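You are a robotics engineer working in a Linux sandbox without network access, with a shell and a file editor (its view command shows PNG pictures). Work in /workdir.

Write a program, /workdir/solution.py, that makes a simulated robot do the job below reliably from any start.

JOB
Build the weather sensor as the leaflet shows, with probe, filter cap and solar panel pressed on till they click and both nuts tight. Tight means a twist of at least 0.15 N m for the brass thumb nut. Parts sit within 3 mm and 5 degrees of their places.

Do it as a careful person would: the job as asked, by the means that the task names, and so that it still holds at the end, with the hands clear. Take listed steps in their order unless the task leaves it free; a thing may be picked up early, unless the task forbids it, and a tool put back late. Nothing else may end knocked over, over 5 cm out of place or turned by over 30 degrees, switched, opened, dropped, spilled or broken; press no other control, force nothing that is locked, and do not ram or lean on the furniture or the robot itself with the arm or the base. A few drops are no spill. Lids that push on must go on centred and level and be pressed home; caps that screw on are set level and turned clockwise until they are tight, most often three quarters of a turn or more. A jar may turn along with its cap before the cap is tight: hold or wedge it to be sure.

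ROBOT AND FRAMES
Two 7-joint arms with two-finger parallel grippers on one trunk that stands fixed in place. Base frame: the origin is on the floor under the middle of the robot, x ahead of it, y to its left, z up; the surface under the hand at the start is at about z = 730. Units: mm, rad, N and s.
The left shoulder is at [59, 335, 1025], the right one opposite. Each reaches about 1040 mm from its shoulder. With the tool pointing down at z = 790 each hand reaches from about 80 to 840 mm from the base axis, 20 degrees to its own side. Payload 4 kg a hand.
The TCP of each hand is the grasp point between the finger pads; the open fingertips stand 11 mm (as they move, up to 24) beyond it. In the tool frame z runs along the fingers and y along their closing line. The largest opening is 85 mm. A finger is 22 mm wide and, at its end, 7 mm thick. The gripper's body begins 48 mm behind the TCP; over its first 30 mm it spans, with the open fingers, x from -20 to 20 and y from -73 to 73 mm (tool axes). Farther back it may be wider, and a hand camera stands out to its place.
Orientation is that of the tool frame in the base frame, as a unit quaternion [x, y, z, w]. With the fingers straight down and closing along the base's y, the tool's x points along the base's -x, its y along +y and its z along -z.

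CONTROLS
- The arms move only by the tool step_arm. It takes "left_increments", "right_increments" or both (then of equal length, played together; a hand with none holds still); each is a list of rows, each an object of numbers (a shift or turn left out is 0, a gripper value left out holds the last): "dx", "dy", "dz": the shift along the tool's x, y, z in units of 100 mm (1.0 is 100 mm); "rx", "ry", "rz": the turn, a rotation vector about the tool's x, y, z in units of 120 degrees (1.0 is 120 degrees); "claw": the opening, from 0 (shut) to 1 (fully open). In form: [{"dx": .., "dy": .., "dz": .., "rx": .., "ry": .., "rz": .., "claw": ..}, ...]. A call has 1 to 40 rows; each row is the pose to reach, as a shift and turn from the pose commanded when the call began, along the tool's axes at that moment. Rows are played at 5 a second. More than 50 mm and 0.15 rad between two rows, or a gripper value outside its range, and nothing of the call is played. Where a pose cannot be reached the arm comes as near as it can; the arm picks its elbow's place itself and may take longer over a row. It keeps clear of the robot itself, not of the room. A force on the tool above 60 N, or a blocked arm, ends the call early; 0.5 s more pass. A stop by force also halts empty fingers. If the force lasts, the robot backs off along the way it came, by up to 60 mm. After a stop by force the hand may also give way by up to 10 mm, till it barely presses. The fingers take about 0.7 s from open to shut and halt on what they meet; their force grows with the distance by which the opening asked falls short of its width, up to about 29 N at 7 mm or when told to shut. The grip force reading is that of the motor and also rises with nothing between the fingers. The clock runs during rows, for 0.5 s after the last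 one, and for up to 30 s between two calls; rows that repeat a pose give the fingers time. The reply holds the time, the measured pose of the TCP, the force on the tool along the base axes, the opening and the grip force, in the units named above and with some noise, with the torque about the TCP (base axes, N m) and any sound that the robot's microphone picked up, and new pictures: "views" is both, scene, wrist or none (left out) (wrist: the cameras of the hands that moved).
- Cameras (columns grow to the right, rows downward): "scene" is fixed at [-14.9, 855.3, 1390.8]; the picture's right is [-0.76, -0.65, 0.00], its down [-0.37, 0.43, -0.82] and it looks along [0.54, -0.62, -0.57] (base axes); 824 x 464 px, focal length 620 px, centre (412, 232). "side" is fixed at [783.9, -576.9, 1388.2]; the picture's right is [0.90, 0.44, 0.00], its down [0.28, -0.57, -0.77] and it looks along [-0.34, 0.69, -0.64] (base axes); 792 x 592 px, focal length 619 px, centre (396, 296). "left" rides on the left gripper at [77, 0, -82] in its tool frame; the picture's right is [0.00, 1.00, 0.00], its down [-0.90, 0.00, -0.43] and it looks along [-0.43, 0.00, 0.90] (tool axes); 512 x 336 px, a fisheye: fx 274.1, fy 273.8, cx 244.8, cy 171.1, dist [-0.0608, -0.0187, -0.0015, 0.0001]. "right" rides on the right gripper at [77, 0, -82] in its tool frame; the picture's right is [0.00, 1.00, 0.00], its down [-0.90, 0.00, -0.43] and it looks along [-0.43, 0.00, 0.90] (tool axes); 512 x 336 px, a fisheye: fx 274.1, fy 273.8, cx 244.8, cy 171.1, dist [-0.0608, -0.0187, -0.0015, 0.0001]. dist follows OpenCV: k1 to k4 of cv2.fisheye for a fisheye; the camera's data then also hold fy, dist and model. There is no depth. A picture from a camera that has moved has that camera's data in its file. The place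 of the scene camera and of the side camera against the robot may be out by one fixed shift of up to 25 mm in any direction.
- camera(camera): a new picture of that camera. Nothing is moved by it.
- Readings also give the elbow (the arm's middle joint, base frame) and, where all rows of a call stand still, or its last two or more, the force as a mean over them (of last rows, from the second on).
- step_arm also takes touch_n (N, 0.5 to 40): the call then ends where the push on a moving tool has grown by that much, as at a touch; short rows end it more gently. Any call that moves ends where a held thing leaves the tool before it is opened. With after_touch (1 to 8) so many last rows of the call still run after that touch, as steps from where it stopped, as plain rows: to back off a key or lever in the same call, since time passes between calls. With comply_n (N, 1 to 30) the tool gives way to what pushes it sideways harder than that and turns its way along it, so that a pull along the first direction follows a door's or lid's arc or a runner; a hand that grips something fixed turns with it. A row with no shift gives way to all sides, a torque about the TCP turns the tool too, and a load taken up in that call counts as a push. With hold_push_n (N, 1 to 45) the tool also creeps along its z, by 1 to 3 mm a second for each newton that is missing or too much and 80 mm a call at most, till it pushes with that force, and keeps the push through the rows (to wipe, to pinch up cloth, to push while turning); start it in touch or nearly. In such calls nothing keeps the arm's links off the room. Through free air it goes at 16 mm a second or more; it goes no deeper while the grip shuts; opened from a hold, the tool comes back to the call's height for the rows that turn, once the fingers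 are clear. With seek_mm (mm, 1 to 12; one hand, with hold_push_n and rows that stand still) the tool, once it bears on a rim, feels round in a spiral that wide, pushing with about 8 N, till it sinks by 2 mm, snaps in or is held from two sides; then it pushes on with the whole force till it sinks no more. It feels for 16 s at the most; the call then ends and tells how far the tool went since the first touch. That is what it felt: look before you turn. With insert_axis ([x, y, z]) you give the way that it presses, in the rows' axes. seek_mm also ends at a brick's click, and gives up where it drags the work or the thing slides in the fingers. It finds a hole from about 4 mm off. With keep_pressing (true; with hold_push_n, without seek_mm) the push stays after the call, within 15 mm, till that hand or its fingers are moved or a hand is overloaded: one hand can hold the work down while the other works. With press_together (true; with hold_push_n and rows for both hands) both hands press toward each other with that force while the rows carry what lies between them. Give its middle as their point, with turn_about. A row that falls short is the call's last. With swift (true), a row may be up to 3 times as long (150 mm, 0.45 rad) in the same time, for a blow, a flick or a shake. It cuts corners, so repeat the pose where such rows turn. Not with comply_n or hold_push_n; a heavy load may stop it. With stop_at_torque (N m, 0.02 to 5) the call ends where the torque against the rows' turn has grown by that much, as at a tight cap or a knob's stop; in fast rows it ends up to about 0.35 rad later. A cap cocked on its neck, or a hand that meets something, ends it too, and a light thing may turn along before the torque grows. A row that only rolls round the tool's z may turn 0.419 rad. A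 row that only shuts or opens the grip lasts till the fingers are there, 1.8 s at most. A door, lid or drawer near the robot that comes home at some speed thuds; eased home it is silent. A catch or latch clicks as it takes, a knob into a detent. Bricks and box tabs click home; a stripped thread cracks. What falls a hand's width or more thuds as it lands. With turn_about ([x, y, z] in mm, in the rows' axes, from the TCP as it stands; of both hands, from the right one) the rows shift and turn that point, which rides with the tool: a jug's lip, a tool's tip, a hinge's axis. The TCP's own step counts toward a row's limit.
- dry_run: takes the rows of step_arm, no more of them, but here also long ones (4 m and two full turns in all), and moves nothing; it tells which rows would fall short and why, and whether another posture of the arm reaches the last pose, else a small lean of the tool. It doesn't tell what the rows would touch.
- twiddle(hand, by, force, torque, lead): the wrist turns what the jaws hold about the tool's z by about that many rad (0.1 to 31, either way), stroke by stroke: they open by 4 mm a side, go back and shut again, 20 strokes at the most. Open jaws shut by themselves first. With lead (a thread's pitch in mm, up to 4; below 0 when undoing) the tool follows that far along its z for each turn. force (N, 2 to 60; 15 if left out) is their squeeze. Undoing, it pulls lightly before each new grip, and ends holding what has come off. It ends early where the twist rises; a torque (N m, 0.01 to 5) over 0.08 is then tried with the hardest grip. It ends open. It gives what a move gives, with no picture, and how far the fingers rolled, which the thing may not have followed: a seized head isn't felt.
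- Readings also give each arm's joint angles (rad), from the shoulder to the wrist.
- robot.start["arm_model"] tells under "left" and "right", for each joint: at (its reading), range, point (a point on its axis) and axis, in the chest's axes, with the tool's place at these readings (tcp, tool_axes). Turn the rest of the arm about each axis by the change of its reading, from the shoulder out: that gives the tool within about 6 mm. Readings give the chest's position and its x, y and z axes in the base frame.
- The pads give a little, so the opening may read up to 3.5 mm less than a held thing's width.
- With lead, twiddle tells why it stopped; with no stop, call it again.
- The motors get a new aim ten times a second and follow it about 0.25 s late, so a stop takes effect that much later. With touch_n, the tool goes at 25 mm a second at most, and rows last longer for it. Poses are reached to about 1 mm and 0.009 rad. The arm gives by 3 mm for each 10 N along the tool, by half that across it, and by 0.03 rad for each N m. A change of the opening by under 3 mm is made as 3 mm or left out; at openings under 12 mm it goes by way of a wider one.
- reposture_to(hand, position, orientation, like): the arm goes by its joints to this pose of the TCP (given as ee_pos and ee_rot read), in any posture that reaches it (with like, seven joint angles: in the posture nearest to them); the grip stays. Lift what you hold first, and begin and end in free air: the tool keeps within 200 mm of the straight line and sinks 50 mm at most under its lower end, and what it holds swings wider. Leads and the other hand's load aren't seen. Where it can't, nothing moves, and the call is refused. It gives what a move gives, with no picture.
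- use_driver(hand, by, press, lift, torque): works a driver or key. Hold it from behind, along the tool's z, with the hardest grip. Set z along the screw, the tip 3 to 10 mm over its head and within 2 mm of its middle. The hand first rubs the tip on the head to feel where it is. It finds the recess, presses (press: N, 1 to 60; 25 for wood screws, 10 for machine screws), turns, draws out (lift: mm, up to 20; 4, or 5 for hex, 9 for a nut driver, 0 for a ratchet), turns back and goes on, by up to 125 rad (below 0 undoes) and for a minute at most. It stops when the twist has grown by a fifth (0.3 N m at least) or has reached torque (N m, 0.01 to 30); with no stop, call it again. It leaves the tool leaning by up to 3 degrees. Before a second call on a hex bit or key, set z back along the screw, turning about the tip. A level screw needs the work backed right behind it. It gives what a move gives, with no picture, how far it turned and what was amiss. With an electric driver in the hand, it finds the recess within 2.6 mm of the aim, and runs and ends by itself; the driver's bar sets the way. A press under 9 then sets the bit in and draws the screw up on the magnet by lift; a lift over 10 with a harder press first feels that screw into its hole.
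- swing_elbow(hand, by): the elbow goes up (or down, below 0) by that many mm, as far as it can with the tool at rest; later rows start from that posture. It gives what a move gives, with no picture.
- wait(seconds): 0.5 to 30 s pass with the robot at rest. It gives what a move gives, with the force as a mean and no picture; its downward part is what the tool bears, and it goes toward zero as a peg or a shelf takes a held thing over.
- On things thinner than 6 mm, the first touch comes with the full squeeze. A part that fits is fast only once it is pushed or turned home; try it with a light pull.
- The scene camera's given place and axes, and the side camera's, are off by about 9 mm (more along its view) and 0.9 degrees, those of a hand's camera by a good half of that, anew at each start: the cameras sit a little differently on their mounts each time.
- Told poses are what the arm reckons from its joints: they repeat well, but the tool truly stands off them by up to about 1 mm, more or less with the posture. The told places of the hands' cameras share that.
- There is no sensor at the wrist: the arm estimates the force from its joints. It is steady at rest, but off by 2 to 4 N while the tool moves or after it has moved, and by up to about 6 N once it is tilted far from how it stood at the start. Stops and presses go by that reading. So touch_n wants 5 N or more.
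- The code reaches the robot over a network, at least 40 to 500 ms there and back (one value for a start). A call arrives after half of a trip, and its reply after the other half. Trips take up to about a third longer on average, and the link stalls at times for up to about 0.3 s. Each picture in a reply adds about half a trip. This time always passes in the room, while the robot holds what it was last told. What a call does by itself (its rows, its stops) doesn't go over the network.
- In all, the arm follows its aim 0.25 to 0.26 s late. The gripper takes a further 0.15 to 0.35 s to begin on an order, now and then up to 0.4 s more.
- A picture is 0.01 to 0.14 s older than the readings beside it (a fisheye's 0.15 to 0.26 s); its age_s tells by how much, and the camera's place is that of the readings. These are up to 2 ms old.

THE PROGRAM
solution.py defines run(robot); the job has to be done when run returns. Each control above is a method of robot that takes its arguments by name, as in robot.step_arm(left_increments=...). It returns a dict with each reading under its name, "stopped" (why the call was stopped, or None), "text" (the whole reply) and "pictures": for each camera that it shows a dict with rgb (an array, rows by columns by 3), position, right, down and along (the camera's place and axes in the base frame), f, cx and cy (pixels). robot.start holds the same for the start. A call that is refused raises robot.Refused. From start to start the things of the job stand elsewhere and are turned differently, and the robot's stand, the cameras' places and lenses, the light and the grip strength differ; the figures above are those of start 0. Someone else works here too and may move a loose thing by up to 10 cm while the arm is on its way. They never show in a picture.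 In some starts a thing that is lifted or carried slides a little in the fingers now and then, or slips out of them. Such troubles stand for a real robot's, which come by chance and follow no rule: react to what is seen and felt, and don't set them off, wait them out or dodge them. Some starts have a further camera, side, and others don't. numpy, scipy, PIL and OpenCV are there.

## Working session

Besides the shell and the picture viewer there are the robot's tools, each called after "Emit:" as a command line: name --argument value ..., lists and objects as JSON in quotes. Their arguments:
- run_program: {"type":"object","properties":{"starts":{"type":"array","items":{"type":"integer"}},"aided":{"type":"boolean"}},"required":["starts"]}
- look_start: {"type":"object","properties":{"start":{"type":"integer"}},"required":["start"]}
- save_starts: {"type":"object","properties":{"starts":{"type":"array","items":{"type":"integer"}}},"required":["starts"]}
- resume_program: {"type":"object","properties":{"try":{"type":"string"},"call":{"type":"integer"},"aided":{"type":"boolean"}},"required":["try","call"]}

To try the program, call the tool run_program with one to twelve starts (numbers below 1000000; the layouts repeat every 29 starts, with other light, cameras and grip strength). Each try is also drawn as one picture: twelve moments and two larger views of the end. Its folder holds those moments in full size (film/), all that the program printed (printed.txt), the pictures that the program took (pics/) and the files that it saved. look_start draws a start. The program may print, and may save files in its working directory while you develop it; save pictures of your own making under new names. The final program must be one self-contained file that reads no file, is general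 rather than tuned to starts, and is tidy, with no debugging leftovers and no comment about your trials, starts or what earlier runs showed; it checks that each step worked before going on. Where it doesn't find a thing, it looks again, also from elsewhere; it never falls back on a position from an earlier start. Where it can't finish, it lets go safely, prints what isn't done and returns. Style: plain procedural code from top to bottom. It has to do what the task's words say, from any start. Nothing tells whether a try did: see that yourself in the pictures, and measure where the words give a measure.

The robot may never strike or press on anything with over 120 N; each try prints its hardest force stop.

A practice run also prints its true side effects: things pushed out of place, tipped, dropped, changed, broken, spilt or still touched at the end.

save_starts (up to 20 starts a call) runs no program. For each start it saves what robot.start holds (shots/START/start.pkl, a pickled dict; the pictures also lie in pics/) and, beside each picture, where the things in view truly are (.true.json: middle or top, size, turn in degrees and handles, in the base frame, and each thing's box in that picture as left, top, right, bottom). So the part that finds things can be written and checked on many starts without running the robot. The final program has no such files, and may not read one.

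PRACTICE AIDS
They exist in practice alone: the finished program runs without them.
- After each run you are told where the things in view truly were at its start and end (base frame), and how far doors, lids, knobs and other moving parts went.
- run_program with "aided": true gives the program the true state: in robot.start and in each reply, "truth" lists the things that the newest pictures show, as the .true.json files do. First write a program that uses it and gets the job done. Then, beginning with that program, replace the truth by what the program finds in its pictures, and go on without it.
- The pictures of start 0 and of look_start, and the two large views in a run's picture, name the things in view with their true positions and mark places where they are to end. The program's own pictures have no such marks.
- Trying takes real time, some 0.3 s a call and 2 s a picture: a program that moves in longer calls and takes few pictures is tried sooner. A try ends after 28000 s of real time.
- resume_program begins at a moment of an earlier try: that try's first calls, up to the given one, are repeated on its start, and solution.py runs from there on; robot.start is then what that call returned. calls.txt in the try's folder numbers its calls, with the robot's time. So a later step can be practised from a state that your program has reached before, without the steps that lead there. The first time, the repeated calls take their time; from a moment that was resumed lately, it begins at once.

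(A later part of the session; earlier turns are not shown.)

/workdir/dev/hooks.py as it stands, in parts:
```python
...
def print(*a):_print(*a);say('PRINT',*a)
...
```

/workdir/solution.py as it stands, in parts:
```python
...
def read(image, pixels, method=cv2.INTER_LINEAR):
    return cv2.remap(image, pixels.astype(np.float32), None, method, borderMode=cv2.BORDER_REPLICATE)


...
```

```bash
cd /workdir && for s in 207 208 209; do echo == $s; grep "stroke\|pinch\|STEP 1[234]\|  nut " runs/026_start$s/log.txt | cut -c1-130 | awk '/pinch/{p=$0;next}{print $0, p; p=""}'; done
```

```text
== 207
STEP 12 nut call 241 t 575.4 real 1213 
  nut 0.83 [-0.3  0.4  8.2] n71 
  nut 0.78 [-0.5  0.1  4.6] n73 
  nut 0.72 [-0.8  0.3  2. ] n75 
  stroke 70 6.03 [-1.2 -1.1 -1.4] [-4.7, -0.3, 10.3] 0.09 757.4   pinch 6.7 23.8 22.8
  stroke 70 6.22 [-0.3  0.2 -1.4] [-7.0, 1.1, 11.6] 0.02 764.2   pinch 7.3 24.1 22.0
  stroke 70 6.42 [-0.8 -0.6 -1.6] [-6.7, -1.1, 8.4] -0.07 771.4   pinch 6.6 32.2 22.0
  stroke 70 6.61 [-0.6 -0.4 -1.7] [-6.8, -1.2, 10.3] 0.21 779.7   pinch 7.2 24.7 22.4
  stroke 69 6.80 [-0.7 -4.2 -1.8] [-4.6, -8.1, 10.5] 0.38 785.9   pinch 6.5 32.3 22.8
  stroke 69 7.00 [ 2.1 -1.1 -1.9] [0.6, -5.7, 11.0] 0.18 792.4   pinch 5.8 32.0 22.8
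  stroke 69 7.19 [ 2.  -0.9 -1.9] [6.1, -6.1, 10.9] 0.23 799.4   pinch 6.7 22.5 22.8
  nut 0.74 [-0.   0.1  1.8] n77 
  stroke 70 7.38 [-5.6 -8.  -2.1] [-10.6, -6.4, 13.2] 0.37 820.5   pinch 6.2 31.4 22.8
  stroke 69 7.57 [ 3.4  0.8 -1.9] [-1.1, -5.4, 9.9] 0.22 827.2   pinch 6.9 23.7 22.8
  stroke 69 7.77 [ 0.3 -3.1 -2. ] [1.8, -5.6, 11.6] 0.23 834.2   pinch 6.2 32.0 22.8
  stroke 69 7.96 [ 0.8 -2.2 -2.1] [4.8, -4.1, 9.7] 0.16 841.4   pinch 6.8 24.4 22.8
  stroke 70 8.15 [-0.8 -4.4 -1.8] [3.3, -6.1, 11.4] 0.24 847.7   pinch 6.2 31.8 22.8
  stroke 25 8.22 [ 0.2  3.8 -2. ] [0.4, -1.7, -0.2] -0.02 854.2   pinch 6.9 23.9 22.8
  stroke 12 8.25 [ 0.9 -0.7 -1.9] [1.4, -0.4, -0.4] 0.0 858.3   pinch 6.3 31.4 22.8
  nut 0.73 [-0.6 -0.4  1.9] n79 
  stroke 19 8.31 [ 0.8 -1.7 -1.7] [1.7, 2.5, -1.6] -0.01 877.2   pinch 6.4 27.4 22.8
  nut 0.73 [-0.6 -0.3  1.5] n81 
STEP 13 nut call 322 t 883.2 real 2275 
  nut 0.74 [-1.   0.3  7.7] n88 
  nut 0.75 [-0.8  0.1  4.6] n90 
  nut 0.71 [-0.7  0.2  1.6] n92 
  stroke 70 6.03 [-1.2 -0.5  0.3] [-3.2, -0.3, 8.3] 0.22 1072.3   pinch 6.8 23.3 22.4
  stroke 70 6.22 [-1.1 -0.3 -1.5] [-7.4, 1.4, 10.0] 0.12 1080.0   pinch 7.4 24.3 22.4
  stroke 70 6.41 [-1.2 -0.7 -1.6] [-8.7, -1.2, 10.6] 0.2 1086.3   pinch 6.8 31.7 22.4
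  stroke 70 6.61 [ 1.7  3.2 -1.8] [-7.0, 2.7, 9.0] 0.2 1093.8   pinch 6.2 31.3 22.8
  stroke 38 6.71 [-1.7 -3.7 -1.8] [0.1, 0.7, -0.4] 0.07 1100.4   pinch 6.4 26.9 22.8
  stroke 11 6.74 [ 1.1 -0.1 -1.9] [1.5, -1.2, -1.1] -0.17 1105.2   pinch 7.2 23.6 22.0
  stroke 14 6.78 [ 0.9  0.9 -1.7] [2.4, 0.0, -0.7] -0.14 1109.0   pinch 6.5 31.6 22.8
  nut 0.66 [-0.8  0.6  1.1] n97 
  stroke 28 6.86 [-0.4 -2.8 -1.6] [0.3, 1.0, -0.6] 0.01 1174.3   pinch 5.9 31.9 22.8
  nut 0.64 [-0.7  0.6  1.2] n99 
STEP 14 panel call 391 t 1178.3 real 3245 
== 208
STEP 12 nut call 280 t 620.3 real 1221 
  nut 0.83 [-0.8 -0.1  8.3] n75 
  nut 0.78 [-1.   0.1  5.2] n77 
  nut 0.74 [-1.2 -0.1  2.6] n79 
  stroke 70 6.03 [-1.  -0.4 -1.1] [-3.5, 1.4, 8.4] 0.06 788.5   pinch 6.3 26.0 22.4
  stroke 70 6.22 [-0.9 -0.2 -1.3] [-8.5, -0.4, 10.4] 0.06 794.4   pinch 6.7 25.8 22.4
  stroke 70 6.42 [-1.2 -0.8 -1.4] [-7.8, 0.7, 11.7] 0.14 801.5   pinch 6.6 28.5 22.4
  stroke 70 6.61 [ 1.   1.7 -1.7] [-7.5, 2.0, 10.3] 0.19 810.2   pinch 6.4 29.0 22.7
  stroke 70 6.80 [ 1.1  1.7 -1.4] [-8.2, 1.3, 10.1] 0.12 817.9   pinch 6.3 28.9 22.7
  stroke 69 7.00 [-1.7 -2.4 -2. ] [-1.4, -1.9, 11.2] 0.2 825.1   pinch 6.1 29.3 22.7
  stroke 19 7.05 [ 0.5  0.4 -1.6] [-1.1, 0.6, 0.8] -0.1 830.8   pinch 5.9 28.8 22.7
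  nut 0.73 [-1.2 -0.   2.3] n81 
  stroke 17 7.10 [ 0.4 -1.2 -1.4] [1.3, 0.5, 0.8] 0.06 845.9   pinch 5.9 28.3 22.7
  stroke 20 7.15 [ 0.2 -1.7 -1.4] [-0.1, 1.1, -1.1] 0.13 849.8   pinch 5.8 28.9 22.7
  nut 0.73 [-0.9  0.1  1.8] n83 
STEP 13 nut call 343 t 855.6 real 1977 
  nut 0.76 [-1.   0.6  7.7] n90 
  nut 0.72 [-0.9  0.3  4.5] n92 
  nut 0.71 [-0.6  0.3  1.2] n94 
  stroke 70 6.03 [-0.9 -0.1 -1.3] [-2.9, 0.5, 8.3] 0.22 1017.4   pinch 6.5 24.9 22.4
  stroke 70 6.22 [-1.1 -0.5 -1.4] [-7.1, 2.4, 10.0] 0.08 1025.1   pinch 6.4 28.6 22.7
  stroke 70 6.41 [ 0.9  2.1 -1.7] [-6.8, 1.7, 8.1] 0.16 1031.1   pinch 6.3 28.9 22.7
  stroke 70 6.61 [-1.1 -0.9 -1.7] [-7.7, 0.7, 10.8] 0.09 1040.5   pinch 7.1 23.2 22.1
  stroke 70 6.80 [ 0.3  0.8 -1.8] [-7.1, 2.0, 10.9] 0.1 1049.0   pinch 7.0 28.7 22.1
  stroke 2 6.81 [ 1.9 -0.4 -1.7] [0.3, 1.5, 0.0] -0.07 1054.5   pinch 6.8 28.7 22.1
  stroke 34 6.91 [-0.1 -2.9 -1.6] [0.2, 4.7, 0.1] -0.09 1059.2   pinch 6.7 28.7 22.1
  nut 0.71 [-0.6  0.4  0.6] n96 
  stroke 68 7.10 [-2.2 -2.  -1.7] [1.5, 0.4, 0.0] 0.01 1072.4   pinch 6.5 29.5 22.4
  stroke 34 7.19 [ 0.  -3.6 -1.6] [1.1, 1.1, 0.7] -0.05 1078.7   pinch 6.4 28.5 22.1
  nut 0.72 [-0.9  0.5  1. ] n98 
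STEP 14 panel call 405 t 1082.2 real 2813 
== 209
STEP 12 nut call 427 t 1162.2 real 1823 
  nut 0.83 [-0.6  0.5  8.2] n100 
  nut 0.76 [-0.9  0.2  5.3] n102 
  nut 0.74 [-0.9  0.5  2. ] n104 
  stroke 70 6.03 [-0.7 -0.5  0.2] [-3.8, 1.8, 8.7] 0.17 1394.8   pinch 6.8 23.1 22.4
  stroke 70 6.22 [-0.7 -0.3 -1.7] [-3.7, 1.6, 8.3] 0.21 1401.9   pinch 7.5 24.1 22.0
  stroke 70 6.42 [-0.5 -0.1 -2. ] [-3.7, 0.7, 9.4] 0.08 1408.6   pinch 6.3 34.8 22.4
  stroke 70 6.61 [-1.5 -1.8 -2.1] [-8.0, -0.7, 11.7] 0.12 1416.0   pinch 7.1 23.4 22.8
  stroke 70 6.80 [-0.7 -3.2 -1.9] [-9.4, -4.7, 10.6] 0.22 1423.6   pinch 6.7 30.6 22.4
  stroke 11 6.83 [ 2.5 -0.7 -1.9] [0.8, 0.9, 0.2] -0.04 1429.2   pinch 6.9 26.3 22.4
  stroke 10 6.86 [ 2.   0.2 -2.4] [1.9, -0.3, 2.0] 0.12 1433.0   pinch 6.7 29.2 22.8
  nut 0.70 [-0.5  0.6  2.2] n106 
  stroke 20 6.92 [ 0.4 -1.4 -1.7] [1.5, 1.3, 0.7] -0.11 1451.9   pinch 6.4 29.9 22.4
  nut 0.74 [-0.7  0.4  2.1] n108 
STEP 13 nut call 507 t 1458.3 real 2654 
  nut 0.74 [-1.2 -0.4  7.4] n115 
  nut 0.75 [-0.9 -0.4  4.7] n117 
  nut 0.69 [-0.8 -0.5  1. ] n119 
  stroke 70 6.03 [-0.4 -0.6 -1.3] [-0.7, 0.2, 9.4] 0.1 1634.2   pinch 7.0 22.0 22.0
  stroke 70 6.22 [-0.3 -0.3 -1.5] [-5.1, 0.8, 11.5] 0.2 1640.6   pinch 6.5 30.7 22.8
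  stroke 70 6.42 [-0.6 -0.5 -1.9] [-5.7, -0.4, 10.1] 0.14 1648.1   pinch 6.2 30.1 22.8
  stroke 70 6.61 [-0.9 -0.8 -2. ] [-5.0, -0.5, 8.5] 0.23 1657.1   pinch 7.0 23.1 22.0
  stroke 70 6.80 [-0.6  0.9 -1.9] [-6.9, 0.7, 9.3] 0.33 1664.5   pinch 6.6 30.5 22.8
  stroke 69 7.00 [-0.7  0.4 -1.8] [-6.2, 3.5, 9.4] 0.34 1671.2   pinch 6.2 30.1 22.4
  stroke 25 7.07 [-0.1 -5.5 -1.8] [0.6, 1.4, 1.0] 0.01 1677.8   pinch 7.0 23.2 22.8
  nut 0.71 [-1.2 -0.5  0.6] n121 
  stroke 24 7.13 [ 0.7 -1.5 -1.6] [2.7, 1.5, 0.6] -0.1 1697.1   pinch 5.4 37.8 22.8
  stroke 23 7.20 [ 0.7 -2.5 -1.5] [1.8, 2.5, 1.3] 0.08 1702.0   pinch 6.4 22.2 22.8
  nut 0.71 [-1.  -0.5  0.4] n123 
STEP 14 panel call 570 t 1708.1 real 3608 
```

```bash
cd /workdir && cmp solution.py runs/028_start215/solution.py && echo same; awk 'length>120' solution.py | wc -l; grep -n "#" solution.py | cut -c1-150 | grep -v -- "-------"; python - <<'E'
import ast
t=ast.parse(open('/workdir/solution.py').read())
for f in ast.walk(t):
    if isinstance(f,ast.FunctionDef):
        st={n.id for n in ast.walk(f) if isinstance(n,ast.Name) and isinstance(n.ctx,ast.Store)}|{a.arg for a in f.args.args}
        ld={n.id for n in ast.walk(f) if isinstance(n,ast.Name) and isinstance(n.ctx,ast.Load)}
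        if st-ld-{'_'}:print(f.name,st-ld)
E
```

```text
same
0
13:# A pose is a 4 x 4 matrix. Lengths are in mm.
60:# Every thing is a few boxes and round pieces that stand along its z axis.
459:# Parts with faint edges count as seen with less support than the others.
462:# The width of the spot of colour that gives a small part away, and the heights over the board to seek it at.
468:# The lower face of these parts shows a dark stripe: the cap's bore, the wall of the nut's collar. For each: the heights
469:# of its two faces, the radii between which the stripe lies, and the share by which it is darker at the least.
599:            # A crowd of edges must not count for more than a single clear one.
700:        # Upside down it has only its rim to match, which is as clear on one that is the right way up.
923:# A part is moved to where it has room, to lie, to stand or to its seat, in that order.
926:# The width between the fingers when they close along the part's y and along its x, and how low on it they reach.
959:    # A round part that lies close along something else can only be taken by its two ends.
965:    # A plate or roof that lies upside down is taken by its sloping wall, which the fingers slide onto.
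970:    # A panel that lies upside down is taken by its plug.
995:            # The edge that a part leans on lies inside that part's hollow.
1075:        # Let go like this, on one edge, it topples the right way up.
1087:                # At the seat, the rods leave the fingers room only across their line.
1115:# Points to look at, from the middle of the board, each with the roll of the wrist.
1120:# Places around the board, from its middle, that a dropped part may roll to.
1122:# The first and the second pair of looks at a place: the roll of the wrist, and how far to the side the hand stands.
1386:        # The fingers are stood up as they draw back, so that the part doesn't hang on to the lower one.
1419:# Each step of the leaflet: the part, and its seat in the foot's axes.
1425:# How far above its seat a pressed part begins to enter, and a nut meets the thread.
1428:# The degrees that the fingers can turn a nut beside the roof's socket, and the twist (N m) that it is tightened to.
1430:# The turns that use up the thread, and the squeeze (N) with which the fingers slip before the foot turns along.
1433:# Where to tap with a part for its hole, in the tool's axes.
1437:# Where a part may have slid to between the fingers, in the tool's axes.
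1472:    # From aside, the probe shows against the white foot, and a plate leaves the foot in sight.
1494:    # Plugs slide in over their chamfers under a firmer tap.
1596:    # The arm's own friction can feel like a tight nut, so the twist only counts once the thread is used up.
1598:    # The push keeps the foot from turning along.
1709:    # A fallen part may be what hides the foot, so it is sought and taken away even while the foot is not found.
```

Emit:
run_program --starts '[225,226,227,228,229,230,231,232,233,234,235,236]'

```text
start 225: the program ran to its end; ended at 1400 s after 524 calls; force stops 0; side effects: none; picture: runs/029_start225/film.png
truly, at the start (base frame, mm): shield foot middle [613.0, 135.0, 794.0], turned -90.0 degrees; louvre plate middle [613.0, 310.0, 752.0], turned -87.0 degrees; louvre spacer middle [663.0, -123.0, 750.0], turned 24.0 degrees; louvre spacer middle [660.0, -65.0, 750.0], turned -150.0 degrees; louvre plate middle [498.0, 487.0, 749.0], turned -6.0 degrees; louvre spacer middle [631.0, -166.0, 750.0], turned -144.0 degrees; louvre spacer middle [736.0, 165.0, 750.0], turned 52.0 degrees; louvre plate middle [739.0, 488.0, 752.0], turned 165.0 degrees; louvre spacer middle [596.0, 51.0, 750.0], turned -63.0 degrees; louvre spacer middle [542.0, -162.0, 750.0], turned -57.0 degrees; shield roof middle [766.0, 33.0, 754.0], turned 0.0 degrees; humidity probe middle [494.0, 218.0, 752.0], turned 10.0 degrees; filter cap middle [469.0, 170.0, 740.0], turned 128.0 degrees; brass thumb nut middle [583.0, -183.0, 748.0], turned 93.0 degrees; brass thumb nut middle [600.0, -66.0, 748.0], turned -1.0 degrees; solar panel middle [726.0, -207.0, 752.0], turned -113.0 degrees
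truly, at the end (base frame, mm): shield foot middle [616.0, 134.0, 794.0], turned -91.0 degrees; louvre plate middle [616.0, 134.0, 771.0], turned -91.0 degrees; louvre spacer middle [616.0, 168.0, 803.0], turned 30.0 degrees; louvre spacer middle [616.0, 100.0, 803.0], turned -142.0 degrees; louvre plate middle [616.0, 134.0, 792.0], turned -91.0 degrees; louvre spacer middle [615.0, 101.0, 823.0], turned -142.0 degrees; louvre spacer middle [617.0, 168.0, 782.0], turned 52.0 degrees; louvre plate middle [616.0, 134.0, 812.0], turned 89.0 degrees; louvre spacer middle [616.0, 99.0, 782.0], turned -60.0 degrees; louvre spacer middle [616.0, 168.0, 823.0], turned -62.0 degrees; shield roof middle [617.0, 135.0, 834.0], turned -91.0 degrees; humidity probe middle [616.0, 134.0, 774.0], turned -91.0 degrees; filter cap middle [616.0, 134.0, 795.0], turned 124.0 degrees; brass thumb nut middle [616.0, 168.0, 842.0], turned -114.0 degrees; brass thumb nut middle [615.0, 100.0, 842.0], turned 146.0 degrees; solar panel middle [617.0, 135.0, 846.0], turned -91.0 degrees
Trying again: a move was stopped: stopped (left hand): the held thing left the tool; the commanded pose is now the measured one.
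The weather sensor is built.

start 226: the program ran to its end; ended at 1475 s after 519 calls; force stops 0; side effects: none; picture: runs/029_start226/film.png
truly, at the start (base frame, mm): shield foot middle [563.0, 85.0, 794.0], turned -90.0 degrees; louvre plate middle [563.0, 260.0, 752.0], turned -87.0 degrees; louvre spacer middle [411.0, 75.0, 739.0], turned -135.0 degrees; louvre spacer middle [648.0, 115.0, 750.0], turned -129.0 degrees; louvre plate middle [555.0, 492.0, 751.0], turned 41.0 degrees; louvre spacer middle [464.0, -240.0, 750.0], turned 72.0 degrees; louvre spacer middle [597.0, -119.0, 750.0], turned 15.0 degrees; louvre plate middle [703.0, 335.0, 752.0], turned -85.0 degrees; louvre spacer middle [431.0, 49.0, 736.0], turned 90.0 degrees; louvre spacer middle [520.0, -241.0, 750.0], turned -24.0 degrees; shield roof middle [701.0, -36.0, 754.0], turned 179.0 degrees; humidity probe middle [460.0, 271.0, 763.0], turned 52.0 degrees; filter cap middle [429.0, -68.0, 740.0], turned -151.0 degrees; brass thumb nut middle [515.0, -197.0, 748.0], turned 159.0 degrees; brass thumb nut middle [608.0, -152.0, 748.0], turned -1.0 degrees; solar panel middle [616.0, -258.0, 752.0], turned 86.0 degrees
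truly, at the end (base frame, mm): shield foot middle [563.0, 91.0, 794.0], turned -99.0 degrees; louvre plate middle [563.0, 91.0, 771.0], turned -99.0 degrees; louvre spacer middle [568.0, 124.0, 782.0], turned -144.0 degrees; louvre spacer middle [558.0, 57.0, 782.0], turned -165.0 degrees; louvre plate middle [563.0, 91.0, 812.0], turned -99.0 degrees; louvre spacer middle [568.0, 125.0, 823.0], turned 59.0 degrees; louvre spacer middle [568.0, 124.0, 803.0], turned 9.0 degrees; louvre plate middle [563.0, 90.0, 792.0], turned -98.0 degrees; louvre spacer middle [557.0, 58.0, 803.0], turned -83.0 degrees; louvre spacer middle [558.0, 57.0, 823.0], turned -33.0 degrees; shield roof middle [563.0, 91.0, 834.0], turned -100.0 degrees; humidity probe middle [563.0, 91.0, 774.0], turned 81.0 degrees; filter cap middle [563.0, 91.0, 795.0], turned -156.0 degrees; brass thumb nut middle [568.0, 125.0, 842.0], turned -6.0 degrees; brass thumb nut middle [558.0, 58.0, 842.0], turned 145.0 degrees; solar panel middle [563.0, 91.0, 846.0], turned 80.0 degrees
Trying again: the foot is not where it was.
The weather sensor is built.

start 227: the program ran to its end; ended at 1472 s after 560 calls; force stops 0; side effects: none; picture: runs/029_start227/film.png
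truly, at the start (base frame, mm): shield foot middle [613.0, 235.0, 794.0], turned -90.0 degrees; louvre plate middle [613.0, 410.0, 752.0], turned -87.0 degrees; louvre spacer middle [510.0, 100.0, 750.0], turned -87.0 degrees; louvre spacer middle [706.0, 327.0, 750.0], turned 31.0 degrees; louvre plate middle [554.0, 581.0, 752.0], turned 127.0 degrees; louvre spacer middle [485.0, 187.0, 739.0], turned 135.0 degrees; louvre spacer middle [743.0, 235.0, 750.0], turned 41.0 degrees; louvre plate middle [753.0, 485.0, 752.0], turned -85.0 degrees; louvre spacer middle [477.0, 70.0, 739.0], turned -115.0 degrees; louvre spacer middle [454.0, 190.0, 739.0], turned 86.0 degrees; shield roof middle [729.0, 55.0, 754.0], turned -74.0 degrees; humidity probe middle [493.0, 338.0, 752.0], turned 1.0 degrees; filter cap middle [515.0, 65.0, 751.0], turned -154.0 degrees; brass thumb nut middle [627.0, -96.0, 748.0], turned 125.0 degrees; brass thumb nut middle [599.0, 47.0, 748.0], turned 149.0 degrees; solar panel middle [710.0, -106.0, 752.0], turned 112.0 degrees
truly, at the end (base frame, mm): shield foot middle [612.0, 235.0, 794.0], turned -100.0 degrees; louvre plate middle [613.0, 235.0, 771.0], turned -100.0 degrees; louvre spacer middle [618.0, 268.0, 803.0], turned -97.0 degrees; louvre spacer middle [618.0, 268.0, 782.0], turned 17.0 degrees; louvre plate middle [613.0, 234.0, 812.0], turned 80.0 degrees; louvre spacer middle [618.0, 269.0, 823.0], turned 121.0 degrees; louvre spacer middle [607.0, 201.0, 782.0], turned 21.0 degrees; louvre plate middle [612.0, 234.0, 792.0], turned -101.0 degrees; louvre spacer middle [606.0, 202.0, 823.0], turned -119.0 degrees; louvre spacer middle [606.0, 201.0, 803.0], turned 78.0 degrees; shield roof middle [613.0, 235.0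, 834.0], turned -100.0 degrees; humidity probe middle [612.0, 235.0, 774.0], turned -99.0 degrees; filter cap middle [612.0, 235.0, 795.0], turned -168.0 degrees; brass thumb nut middle [618.0, 268.0, 842.0], turned -83.0 degrees; brass thumb nut middle [606.0, 201.0, 842.0], turned -78.0 degrees; solar panel middle [613.0, 235.0, 846.0], turned 80.0 degrees
Trying again: the fingers shut to 0 mm on the spacer.
Trying again: a move was stopped: stopped in row 1 (left hand): the held thing left the tool; the commanded pose is now the measured one.
Trying again: the foot is not where it was.
The weather sensor is built.

start 228: the program ran to its end; ended at 1364 s after 451 calls; force stops 0; side effects: none; picture: runs/029_start228/film.png
truly, at the start (base frame, mm): shield foot middle [563.0, 185.0, 794.0], turned -90.0 degrees; louvre plate middle [563.0, 360.0, 752.0], turned -87.0 degrees; louvre spacer middle [475.0, 238.0, 750.0], turned 172.0 degrees; louvre spacer middle [702.0, 172.0, 750.0], turned -162.0 degrees; louvre plate middle [457.0, 551.0, 750.0], turned -60.0 degrees; louvre spacer middle [467.0, -128.0, 750.0], turned 108.0 degrees; louvre spacer middle [651.0, -13.0, 750.0], turned -93.0 degrees; louvre plate middle [697.0, 530.0, 752.0], turned 168.0 degrees; louvre spacer middle [422.0, 185.0, 739.0], turned 105.0 degrees; louvre spacer middle [433.0, 124.0, 739.0], turned -106.0 degrees; shield roof middle [703.0, 85.0, 754.0], turned -93.0 degrees; humidity probe middle [420.0, 314.0, 738.0], turned -93.0 degrees; filter cap middle [416.0, 64.0, 740.0], turned 143.0 degrees; brass thumb nut middle [509.0, -145.0, 748.0], turned -124.0 degrees; brass thumb nut middle [483.0, -71.0, 748.0], turned 33.0 degrees; solar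 panel middle [597.0, -168.0, 752.0], turned -115.0 degrees
truly, at the end (base frame, mm): shield foot middle [553.0, 185.0, 794.0], turned -113.0 degrees; louvre plate middle [553.0, 185.0, 771.0], turned -113.0 degrees; louvre spacer middle [540.0, 154.0, 782.0], turned 147.0 degrees; louvre spacer middle [566.0, 217.0, 782.0], turned -176.0 degrees; louvre plate middle [552.0, 185.0, 812.0], turned -113.0 degrees; louvre spacer middle [567.0, 217.0, 823.0], turned 79.0 degrees; louvre spacer middle [539.0, 154.0, 823.0], turned -118.0 degrees; louvre plate middle [553.0, 186.0, 792.0], turned 67.0 degrees; louvre spacer middle [540.0, 154.0, 803.0], turned 84.0 degrees; louvre spacer middle [566.0, 216.0, 803.0], turned -128.0 degrees; shield roof middle [554.0, 186.0, 834.0], turned -114.0 degrees; humidity probe middle [553.0, 185.0, 774.0], turned -113.0 degrees; filter cap middle [553.0, 185.0, 795.0], turned 114.0 degrees; brass thumb nut middle [566.0, 217.0, 842.0], turned 47.0 degrees; brass thumb nut middle [539.0, 154.0, 842.0], turned 102.0 degrees; solar panel middle [554.0, 186.0, 846.0], turned -114.0 degrees
Trying again: the cap is not where it was.
Trying again: the foot is not where it was.
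The weather sensor is built.

start 229: the program ran to its end; ended at 1449 s after 537 calls; force stops 0; side effects: none; picture: runs/029_start229/film.png
truly, at the start (base frame, mm): shield foot middle [563.0, 85.0, 794.0], turned -90.0 degrees; louvre plate middle [563.0, 260.0, 752.0], turned -87.0 degrees; louvre spacer middle [445.0, 103.0, 739.0], turned -68.0 degrees; louvre spacer middle [684.0, -113.0, 750.0], turned 31.0 degrees; louvre plate middle [512.0, 427.0, 752.0], turned -71.0 degrees; louvre spacer middle [485.0, 124.0, 750.0], turned 94.0 degrees; louvre spacer middle [623.0, -115.0, 750.0], turned -111.0 degrees; louvre plate middle [702.0, 396.0, 752.0], turned 83.0 degrees; louvre spacer middle [495.0, -228.0, 750.0], turned -152.0 degrees; louvre spacer middle [478.0, -85.0, 750.0], turned -94.0 degrees; shield roof middle [704.0, -15.0, 754.0], turned -93.0 degrees; humidity probe middle [437.0, 268.0, 752.0], turned -8.0 degrees; filter cap middle [478.0, 24.0, 751.0], turned 42.0 degrees; brass thumb nut middle [487.0, -134.0, 748.0], turned -175.0 degrees; brass thumb nut middle [449.0, -53.0, 740.0], turned -78.0 degrees; solar panel middle [721.0, -210.0, 752.0], turned 146.0 degrees
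truly, at the end (base frame, mm): shield foot middle [562.0, 89.0, 794.0], turned -92.0 degrees; louvre plate middle [562.0, 88.0, 771.0], turned -92.0 degrees; louvre spacer middle [562.0, 123.0, 782.0], turned -119.0 degrees; louvre spacer middle [560.0, 55.0, 823.0], turned 30.0 degrees; louvre plate middle [562.0, 88.0, 812.0], turned -92.0 degrees; louvre spacer middle [561.0, 54.0, 782.0], turned 47.0 degrees; louvre spacer middle [563.0, 122.0, 803.0], turned -121.0 degrees; louvre plate middle [562.0, 88.0, 792.0], turned 88.0 degrees; louvre spacer middle [563.0, 123.0, 823.0], turned -142.0 degrees; louvre spacer middle [560.0, 54.0, 803.0], turned -96.0 degrees; shield roof middle [562.0, 89.0, 834.0], turned -93.0 degrees; humidity probe middle [562.0, 89.0, 774.0], turned -91.0 degrees; filter cap middle [562.0, 89.0, 795.0], turned 43.0 degrees; brass thumb nut middle [563.0, 123.0, 842.0], turned -1.0 degrees; brass thumb nut middle [560.0, 55.0, 842.0], turned 117.0 degrees; solar panel middle [562.0, 89.0, 846.0], turned 87.0 degrees
The weather sensor is built.

start 230: the program ran to its end; ended at 1788 s after 632 calls; force stops 0; side effects: none; picture: runs/029_start230/film.png
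truly, at the start (base frame, mm): shield foot middle [663.0, 35.0, 794.0], turned -90.0 degrees; louvre plate middle [663.0, 210.0, 752.0], turned -87.0 degrees; louvre spacer middle [535.0, -43.0, 739.0], turned 149.0 degrees; louvre spacer middle [677.0, -67.0, 750.0], turned -104.0 degrees; louvre plate middle [670.0, 443.0, 751.0], turned 19.0 degrees; louvre spacer middle [534.0, -261.0, 736.0], turned -90.0 degrees; louvre spacer middle [827.0, -177.0, 750.0], turned 116.0 degrees; louvre plate middle [803.0, 285.0, 752.0], turned -85.0 degrees; louvre spacer middle [562.0, 105.0, 750.0], turned -162.0 degrees; louvre spacer middle [644.0, -246.0, 750.0], turned -84.0 degrees; shield roof middle [804.0, -65.0, 754.0], turned -93.0 degrees; humidity probe middle [522.0, 182.0, 752.0], turned -78.0 degrees; filter cap middle [536.0, -93.0, 740.0], turned 56.0 degrees; brass thumb nut middle [601.0, -264.0, 748.0], turned 105.0 degrees; brass thumb nut middle [533.0, -162.0, 737.0], turned 157.0 degrees; solar panel middle [699.0, -355.0, 752.0], turned 5.0 degrees
truly, at the end (base frame, mm): shield foot middle [663.0, 39.0, 794.0], turned -99.0 degrees; louvre plate middle [664.0, 39.0, 771.0], turned -99.0 degrees; louvre spacer middle [669.0, 73.0, 782.0], turned 108.0 degrees; louvre spacer middle [658.0, 5.0, 803.0], turned -92.0 degrees; louvre plate middle [663.0, 38.0, 812.0], turned 81.0 degrees; louvre spacer middle [669.0, 72.0, 823.0], turned 0.0 degrees; louvre spacer middle [668.0, 72.0, 803.0], turned 131.0 degrees; louvre plate middle [663.0, 40.0, 792.0], turned -100.0 degrees; louvre spacer middle [657.0, 6.0, 782.0], turned -179.0 degrees; louvre spacer middle [658.0, 5.0, 823.0], turned -83.0 degrees; shield roof middle [663.0, 38.0, 834.0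], turned -99.0 degrees; humidity probe middle [663.0, 39.0, 774.0], turned -99.0 degrees; filter cap middle [663.0, 39.0, 795.0], turned 44.0 degrees; brass thumb nut middle [668.0, 72.0, 842.0], turned -101.0 degrees; brass thumb nut middle [658.0, 5.0, 842.0], turned 167.0 degrees; solar panel middle [663.0, 38.0, 846.0], turned 81.0 degrees
Trying again: the fingers shut to 0 mm on the cap.
Trying again: a move was stopped: stopped (left hand): the held thing left the tool; the commanded pose is now the measured one.
Trying again: a move was stopped: stopped (left hand): the held thing left the tool; the commanded pose is now the measured one.
Trying again: the foot is not where it was.
The weather sensor is built.

start 231: the program ran to its end; ended at 1588 s after 608 calls; force stops 0; side effects: none; picture: runs/029_start231/film.png
truly, at the start (base frame, mm): shield foot middle [663.0, 85.0, 794.0], turned -90.0 degrees; louvre plate middle [663.0, 260.0, 752.0], turned -87.0 degrees; louvre spacer middle [562.0, 10.0, 750.0], turned 75.0 degrees; louvre spacer middle [864.0, -104.0, 750.0], turned 118.0 degrees; louvre plate middle [591.0, 447.0, 752.0], turned -144.0 degrees; louvre spacer middle [584.0, -76.0, 750.0], turned 86.0 degrees; louvre spacer middle [681.0, -6.0, 750.0], turned 147.0 degrees; louvre plate middle [811.0, 311.0, 752.0], turned -173.0 degrees; louvre spacer middle [549.0, 108.0, 736.0], turned -89.0 degrees; louvre spacer middle [532.0, -215.0, 736.0], turned 93.0 degrees; shield roof middle [774.0, -107.0, 754.0], turned 87.0 degrees; humidity probe middle [526.0, 221.0, 738.0], turned -90.0 degrees; filter cap middle [629.0, -222.0, 751.0], turned 170.0 degrees; brass thumb nut middle [590.0, -139.0, 748.0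], turned 48.0 degrees; brass thumb nut middle [524.0, 29.0, 737.0], turned 129.0 degrees; solar panel middle [768.0, -240.0, 752.0], turned -71.0 degrees
truly, at the end (base frame, mm): shield foot middle [663.0, 91.0, 794.0], turned -96.0 degrees; louvre plate middle [663.0, 91.0, 771.0], turned -96.0 degrees; louvre spacer middle [667.0, 124.0, 782.0], turned 57.0 degrees; louvre spacer middle [659.0, 57.0, 823.0], turned 177.0 degrees; louvre plate middle [664.0, 90.0, 812.0], turned -96.0 degrees; louvre spacer middle [660.0, 57.0, 803.0], turned 77.0 degrees; louvre spacer middle [660.0, 56.0, 782.0], turned 131.0 degrees; louvre plate middle [664.0, 90.0, 792.0], turned 84.0 degrees; louvre spacer middle [667.0, 124.0, 803.0], turned 112.0 degrees; louvre spacer middle [667.0, 125.0, 823.0], turned -67.0 degrees; shield roof middle [663.0, 91.0, 834.0], turned 83.0 degrees; humidity probe middle [663.0, 91.0, 774.0], turned -97.0 degrees; filter cap middle [663.0, 91.0, 795.0], turned 162.0 degrees; brass thumb nut middle [667.0, 125.0, 842.0], turned -148.0 degrees; brass thumb nut middle [660.0, 57.0, 842.0], turned 153.0 degrees; solar panel middle [663.0, 91.0, 846.0], turned -97.0 degrees
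Trying again: a move was stopped: stopped (left hand): the held thing left the tool; the commanded pose is now the measured one.
Trying again: a move was stopped: stopped in row 4 (right hand): the held thing left the tool; the commanded pose is now the measured one.
The weather sensor is built.

start 232: the program ran to its end; ended at 660 s after 194 calls; force stops 0; side effects: none; picture: runs/029_start232/film.png
truly, at the start (base frame, mm): shield foot middle [563.0, 135.0, 794.0], turned -90.0 degrees; louvre plate middle [563.0, 310.0, 752.0], turned -87.0 degrees; louvre spacer middle [538.0, 213.0, 750.0], turned -7.0 degrees; louvre spacer middle [590.0, -32.0, 750.0], turned -105.0 degrees; louvre plate middle [540.0, 551.0, 750.0], turned 122.0 degrees; louvre spacer middle [459.0, 50.0, 750.0], turned -67.0 degrees; louvre spacer middle [577.0, 31.0, 750.0], turned 77.0 degrees; louvre plate middle [703.0, 385.0, 752.0], turned -85.0 degrees; louvre spacer middle [526.0, -60.0, 750.0], turned -141.0 degrees; louvre spacer middle [485.0, 102.0, 750.0], turned 155.0 degrees; shield roof middle [703.0, 35.0, 754.0], turned -93.0 degrees; humidity probe middle [446.0, 277.0, 752.0], turned 63.0 degrees; filter cap middle [463.0, -178.0, 751.0], turned -101.0 degrees; brass thumb nut middle [493.0, -143.0, 748.0], turned 175.0 degrees; brass thumb nut middle [616.0, -100.0, 748.0], turned -96.0 degrees; solar panel middle [805.0, -133.0, 744.0], turned -40.0 degrees
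truly, at the end (base frame, mm): shield foot middle [564.0, 136.0, 794.0], turned -90.0 degrees; louvre plate middle [563.0, 310.0, 752.0], turned -87.0 degrees; louvre spacer middle [538.0, 213.0, 750.0], turned -7.0 degrees; louvre spacer middle [590.0, -32.0, 750.0], turned -105.0 degrees; louvre plate middle [540.0, 551.0, 750.0], turned 122.0 degrees; louvre spacer middle [459.0, 50.0, 750.0], turned -67.0 degrees; louvre spacer middle [577.0, 31.0, 750.0], turned 77.0 degrees; louvre plate middle [703.0, 385.0, 752.0], turned -85.0 degrees; louvre spacer middle [526.0, -60.0, 750.0], turned -141.0 degrees; louvre spacer middle [485.0, 102.0, 750.0], turned 155.0 degrees; shield roof middle [703.0, 35.0, 754.0], turned -93.0 degrees; humidity probe middle [563.0, 146.0, 771.0], turned -96.0 degrees; filter cap middle [463.0, -178.0, 751.0], turned -101.0 degrees; brass thumb nut middle [493.0, -143.0, 748.0], turned 175.0 degrees; brass thumb nut middle [616.0, -100.0, 748.0], turned -96.0 degrees; solar panel middle [805.0, -133.0, 744.0], turned -40.0 degrees
Trying again: the probe is not where it was.
Trying again: the probe is not where it was.
Trying again: the probe does not click home.
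Trying again: the probe does not click home.
Trying again: the probe does not click home.
Trying again: the probe does not click home.
Trying again: the probe does not click home.
Trying again: the probe does not click home.
Trying again: the probe does not click home.
Trying again: the probe does not click home.
Trying again: the probe does not click home.
Stopped, as too much went wrong. Not done: probe, cap, plate, spacer, spacer, plate, spacer, spacer, plate, spacer, spacer, roof, nut, nut, panel.

start 233: the program ran to its end; ended at 1466 s after 513 calls; force stops 0; side effects: none; picture: runs/029_start233/film.png
truly, at the start (base frame, mm): shield foot middle [613.0, 35.0, 794.0], turned -90.0 degrees; louvre plate middle [613.0, 210.0, 752.0], turned -87.0 degrees; louvre spacer middle [494.0, 59.0, 739.0], turned 53.0 degrees; louvre spacer middle [718.0, 165.0, 750.0], turned 12.0 degrees; louvre plate middle [569.0, 446.0, 751.0], turned 34.0 degrees; louvre spacer middle [547.0, -243.0, 750.0], turned 112.0 degrees; louvre spacer middle [691.0, 165.0, 750.0], turned 96.0 degrees; louvre plate middle [753.0, 285.0, 752.0], turned -85.0 degrees; louvre spacer middle [500.0, -199.0, 739.0], turned 7.0 degrees; louvre spacer middle [467.0, -25.0, 739.0], turned -143.0 degrees; shield roof middle [754.0, -65.0, 754.0], turned -93.0 degrees; humidity probe middle [516.0, 219.0, 763.0], turned 26.0 degrees; filter cap middle [486.0, 109.0, 738.0], turned -88.0 degrees; brass thumb nut middle [661.0, -267.0, 748.0], turned -81.0 degrees; brass thumb nut middle [526.0, -283.0, 748.0], turned -153.0 degrees; solar panel middle [713.0, -240.0, 752.0], turned -5.0 degrees
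truly, at the end (base frame, mm): shield foot middle [613.0, 36.0, 794.0], turned -91.0 degrees; louvre plate middle [614.0, 36.0, 771.0], turned -92.0 degrees; louvre spacer middle [614.0, 70.0, 803.0], turned 48.0 degrees; louvre spacer middle [612.0, 2.0, 803.0], turned 17.0 degrees; louvre plate middle [613.0, 35.0, 812.0], turned -91.0 degrees; louvre spacer middle [614.0, 70.0, 823.0], turned 120.0 degrees; louvre spacer middle [613.0, 2.0, 782.0], turned 62.0 degrees; louvre plate middle [614.0, 36.0, 792.0], turned -91.0 degrees; louvre spacer middle [613.0, 2.0, 823.0], turned 6.0 degrees; louvre spacer middle [614.0, 70.0, 782.0], turned -149.0 degrees; shield roof middle [614.0, 36.0, 834.0], turned -92.0 degrees; humidity probe middle [613.0, 36.0, 774.0], turned -91.0 degrees; filter cap middle [613.0, 36.0, 795.0], turned -166.0 degrees; brass thumb nut middle [612.0, 2.0, 842.0], turned 50.0 degrees; brass thumb nut middle [614.0, 70.0, 842.0], turned -8.0 degrees; solar panel middle [614.0, 36.0, 846.0], turned -92.0 degrees
Trying again: the fingers shut to 0 mm on the spacer.
The weather sensor is built.

start 234: the program ran to its end; ended at 1214 s after 477 calls; force stops 0; side effects: none; picture: runs/029_start234/film.png
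truly, at the start (base frame, mm): shield foot middle [563.0, 85.0, 794.0], turned -90.0 degrees; louvre plate middle [663.0, 256.0, 752.0], turned -25.0 degrees; louvre spacer middle [408.0, 81.0, 739.0], turned -147.0 degrees; louvre spacer middle [655.0, 160.0, 750.0], turned 33.0 degrees; louvre plate middle [488.0, 368.0, 752.0], turned 5.0 degrees; louvre spacer middle [480.0, 148.0, 750.0], turned 132.0 degrees; louvre spacer middle [576.0, -108.0, 750.0], turned -57.0 degrees; louvre plate middle [686.0, 453.0, 752.0], turned -2.0 degrees; louvre spacer middle [465.0, -135.0, 750.0], turned -2.0 degrees; louvre spacer middle [492.0, -234.0, 750.0], turned -107.0 degrees; shield roof middle [704.0, -15.0, 754.0], turned -93.0 degrees; humidity probe middle [446.0, 284.0, 752.0], turned -159.0 degrees; filter cap middle [572.0, -183.0, 751.0], turned -61.0 degrees; brass thumb nut middle [432.0, -117.0, 737.0], turned 84.0 degrees; brass thumb nut middle [614.0, -210.0, 748.0], turned -90.0 degrees; solar panel middle [743.0, -221.0, 752.0], turned -146.0 degrees
truly, at the end (base frame, mm): shield foot middle [561.0, 87.0, 794.0], turned -104.0 degrees; louvre plate middle [561.0, 86.0, 771.0], turned -104.0 degrees; louvre spacer middle [553.0, 54.0, 803.0], turned -164.0 degrees; louvre spacer middle [569.0, 120.0, 782.0], turned 16.0 degrees; louvre plate middle [561.0, 86.0, 792.0], turned -103.0 degrees; louvre spacer middle [553.0, 54.0, 782.0], turned 122.0 degrees; louvre spacer middle [569.0, 120.0, 803.0], turned -71.0 degrees; louvre plate middle [561.0, 87.0, 812.0], turned -103.0 degrees; louvre spacer middle [552.0, 54.0, 823.0], turned -11.0 degrees; louvre spacer middle [569.0, 120.0, 823.0], turned -137.0 degrees; shield roof middle [560.0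, 86.0, 834.0], turned -104.0 degrees; humidity probe middle [561.0, 87.0, 774.0], turned 76.0 degrees; filter cap middle [561.0, 87.0, 795.0], turned -74.0 degrees; brass thumb nut middle [553.0, 54.0, 842.0], turned 145.0 degrees; brass thumb nut middle [569.0, 120.0, 842.0], turned 63.0 degrees; solar panel middle [560.0, 86.0, 846.0], turned -104.0 degrees
Trying again: the foot is not where it was.
The weather sensor is built.

start 235: the program ran to its end; ended at 1371 s after 502 calls; force stops 0; side effects: none; picture: runs/029_start235/film.png
truly, at the start (base frame, mm): shield foot middle [717.0, 157.0, 794.0], turned -44.0 degrees; louvre plate middle [613.0, 310.0, 752.0], turned -87.0 degrees; louvre spacer middle [667.0, -123.0, 750.0], turned -40.0 degrees; louvre spacer middle [662.0, 36.0, 750.0], turned 11.0 degrees; louvre plate middle [599.0, 551.0, 750.0], turned 11.0 degrees; louvre spacer middle [484.0, 119.0, 739.0], turned -15.0 degrees; louvre spacer middle [650.0, -11.0, 750.0], turned 170.0 degrees; louvre plate middle [753.0, 385.0, 752.0], turned -85.0 degrees; louvre spacer middle [467.0, 10.0, 739.0], turned -108.0 degrees; louvre spacer middle [496.0, 70.0, 739.0], turned 75.0 degrees; shield roof middle [755.0, -10.0, 754.0], turned -177.0 degrees; humidity probe middle [489.0, 332.0, 752.0], turned 47.0 degrees; filter cap middle [653.0, -199.0, 751.0], turned 16.0 degrees; brass thumb nut middle [575.0, -182.0, 748.0], turned -123.0 degrees; brass thumb nut middle [511.0, -62.0, 748.0], turned -124.0 degrees; solar panel middle [729.0, -189.0, 752.0], turned -171.0 degrees
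truly, at the end (base frame, mm): shield foot middle [687.0, 158.0, 794.0], turned -46.0 degrees; louvre plate middle [688.0, 157.0, 771.0], turned -47.0 degrees; louvre spacer middle [665.0, 183.0, 823.0], turned -37.0 degrees; louvre spacer middle [711.0, 133.0, 782.0], turned 16.0 degrees; louvre plate middle [688.0, 157.0, 812.0], turned -47.0 degrees; louvre spacer middle [711.0, 133.0, 803.0], turned -16.0 degrees; louvre spacer middle [664.0, 182.0, 782.0], turned 179.0 degrees; louvre plate middle [688.0, 158.0, 792.0], turned -46.0 degrees; louvre spacer middle [711.0, 133.0, 823.0], turned -109.0 degrees; louvre spacer middle [664.0, 182.0, 803.0], turned 76.0 degrees; shield roof middle [688.0, 158.0, 834.0], turned 133.0 degrees; humidity probe middle [687.0, 158.0, 774.0], turned -48.0 degrees; filter cap middle [687.0, 158.0, 795.0], turned 23.0 degrees; brass thumb nut middle [664.0, 183.0, 842.0], turned 3.0 degrees; brass thumb nut middle [711.0, 133.0, 842.0], turned 16.0 degrees; solar panel middle [688.0, 158.0, 846.0], turned 133.0 degrees
The weather sensor is built.

start 236: the program ran to its end; ended at 1122 s after 395 calls; force stops 0; side effects: none; picture: runs/029_start236/film.png
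truly, at the start (base frame, mm): shield foot middle [563.0, 185.0, 794.0], turned -90.0 degrees; louvre plate middle [563.0, 360.0, 752.0], turned -87.0 degrees; louvre spacer middle [471.0, 123.0, 750.0], turned -154.0 degrees; louvre spacer middle [646.0, 188.0, 750.0], turned 82.0 degrees; louvre plate middle [465.0, 512.0, 752.0], turned 97.0 degrees; louvre spacer middle [561.0, 85.0, 750.0], turned 67.0 degrees; louvre spacer middle [565.0, 36.0, 750.0], turned -72.0 degrees; louvre plate middle [678.0, 553.0, 752.0], turned 160.0 degrees; louvre spacer middle [524.0, 36.0, 750.0], turned 116.0 degrees; louvre spacer middle [526.0, -75.0, 750.0], turned 110.0 degrees; shield roof middle [700.0, 27.0, 754.0], turned 2.0 degrees; humidity probe middle [436.0, 294.0, 752.0], turned 125.0 degrees; filter cap middle [432.0, 76.0, 740.0], turned -21.0 degrees; brass thumb nut middle [487.0, -103.0, 748.0], turned 26.0 degrees; brass thumb nut middle [446.0, -105.0, 737.0], turned -167.0 degrees; solar panel middle [741.0, -146.0, 752.0], turned 116.0 degrees
truly, at the end (base frame, mm): shield foot middle [563.0, 184.0, 794.0], turned -92.0 degrees; louvre plate middle [563.0, 184.0, 771.0], turned -93.0 degrees; louvre spacer middle [562.0, 150.0, 803.0], turned -158.0 degrees; louvre spacer middle [561.0, 150.0, 782.0], turned 46.0 degrees; louvre plate middle [563.0, 185.0, 792.0], turned 87.0 degrees; louvre spacer middle [564.0, 218.0, 782.0], turned 68.0 degrees; louvre spacer middle [565.0, 217.0, 803.0], turned -79.0 degrees; louvre plate middle [563.0, 184.0, 812.0], turned 88.0 degrees; louvre spacer middle [561.0, 150.0, 823.0], turned 116.0 degrees; louvre spacer middle [564.0, 218.0, 823.0], turned 111.0 degrees; shield roof middle [563.0, 184.0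, 834.0], turned -93.0 degrees; humidity probe middle [563.0, 184.0, 774.0], turned 87.0 degrees; filter cap middle [563.0, 184.0, 795.0], turned -32.0 degrees; brass thumb nut middle [561.0, 150.0, 842.0], turned 163.0 degrees; brass thumb nut middle [564.0, 218.0, 842.0], turned -117.0 degrees; solar panel middle [563.0, 184.0, 846.0], turned 87.0 degrees
The weather sensor is built.
```

```bash
cd /workdir; ls runs/029_start232/pics | grep png | tr '\n' ' '; cat runs/029_start232/calls.txt | sed -n 40,140p | awk '{printf "%s:%s:%s ", $1,$2,substr($4,1,4)}'; cat dev/mont.py
```

```text
000_left.png 000_right.png 000_scene.png 000_side.png 007_right.png 010_right.png 012_right.png 015_right.png 017_right.png 020_right.png 025_left.png 027_left.png 030_left.png 033_left.png 036_left.png 038_left.png 041_left.png 044_left.png 048_left.png 052_left.png 056_left.png 059_left.png 067_left.png 070_left.png 081_left.png 085_left.png 087_left.png 090_left.png 092_left.png 095_left.png 098_left.png 101_left.png 103_left.png 118_left.png 120_left.png 123_left.png 126_left.png 129_left.png 131_left.png 134_left.png 136_left.png 139_left.png 142_left.png 145_left.png 147_left.png 150_left.png 152_left.png 159_left.png 161_left.png 169_left.png 40:87.9:step 41:118.7:step 42:123.4:repo 43:124.2:step 44:129.3:repo 45:130.8:step 46:132.1:step 47:134.7:step 48:136.5:step 49:137.6:step 50:138.9:step 51:142.1:repo 52:143.2:step 53:145.1:step 54:150.1:step 55:151.3:step 56:154.3:step 57:155.9:step 58:157.3:step 59:158.7:step 60:160.9:step 61:163.1:step 62:165.0:step 63:167.2:step 64:168.2:step 65:174.3:repo 66:176.1:step 67:181.5:repo 68:182.4:step 69:185.5:repo 70:186.2:step 71:191.4:repo 72:192.1:step 73:231.5:repo 74:232.3:step 75:243.8:repo 76:244.6:step 77:280.3:repo 78:281.0:step 79:287.0:repo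 80:288.8:step 81:290.3:step 82:292.8:step 83:294.4:step 84:295.6:step 85:296.9:step 86:301.6:repo 87:303.1:step 88:306.2:step 89:307.6:step 90:308.7:step 91:310.2:step 92:315.4:repo 93:316.8:step 94:321.9:repo 95:323.5:step 96:325.8:step 97:327.4:repo 98:329.1:step 99:334.3:repo 100:335.0:step 101:360.2:repo 102:361.0:step 103:372.4:repo 104:373.2:step 105:407.9:repo 106:408.7:step 107:413.2:repo 108:415.1:step 109:418.4:step 110:426.2:repo 111:427.8:step 112:432.8:repo 113:433.6:step 114:460.3:repo 115:461.1:step 116:472.5:repo 117:473.2:step 118:504.8:repo 119:505.6:step 120:510.7:repo 121:512.2:step 122:513.6:step 123:516.1:step 124:517.5:step 125:518.7:step 126:519.8:step 127:523.9:repo 128:525.1:step 129:527.0:step 130:532.2:step 131:533.5:step 132:536.4:step 133:538.1:step 134:540.3:step 135:542.5:step 136:544.5:step 137:546.7:step 138:548.2:step 139:550.2:step 140:553.1:step import pickle,cv2,numpy as np,sys
def mont(ims,n,out,sc=1):
    ims=[cv2.resize(i,None,fx=sc,fy=sc,interpolation=cv2.INTER_CUBIC) if sc!=1 else i for i in ims]
    H=max(i.shape[0] for i in ims);W=max(i.shape[1] for i in ims)
    ims=[cv2.copyMakeBorder(i,0,H-i.shape[0],0,W-i.shape[1],cv2.BORDER_CONSTANT) for i in ims]
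    while len(ims)%n: ims.append(ims[0]*0)
    cv2.imwrite(out,np.vstack([np.hstack(ims[i:i+n]) for i in range(0,len(ims),n)]))
```

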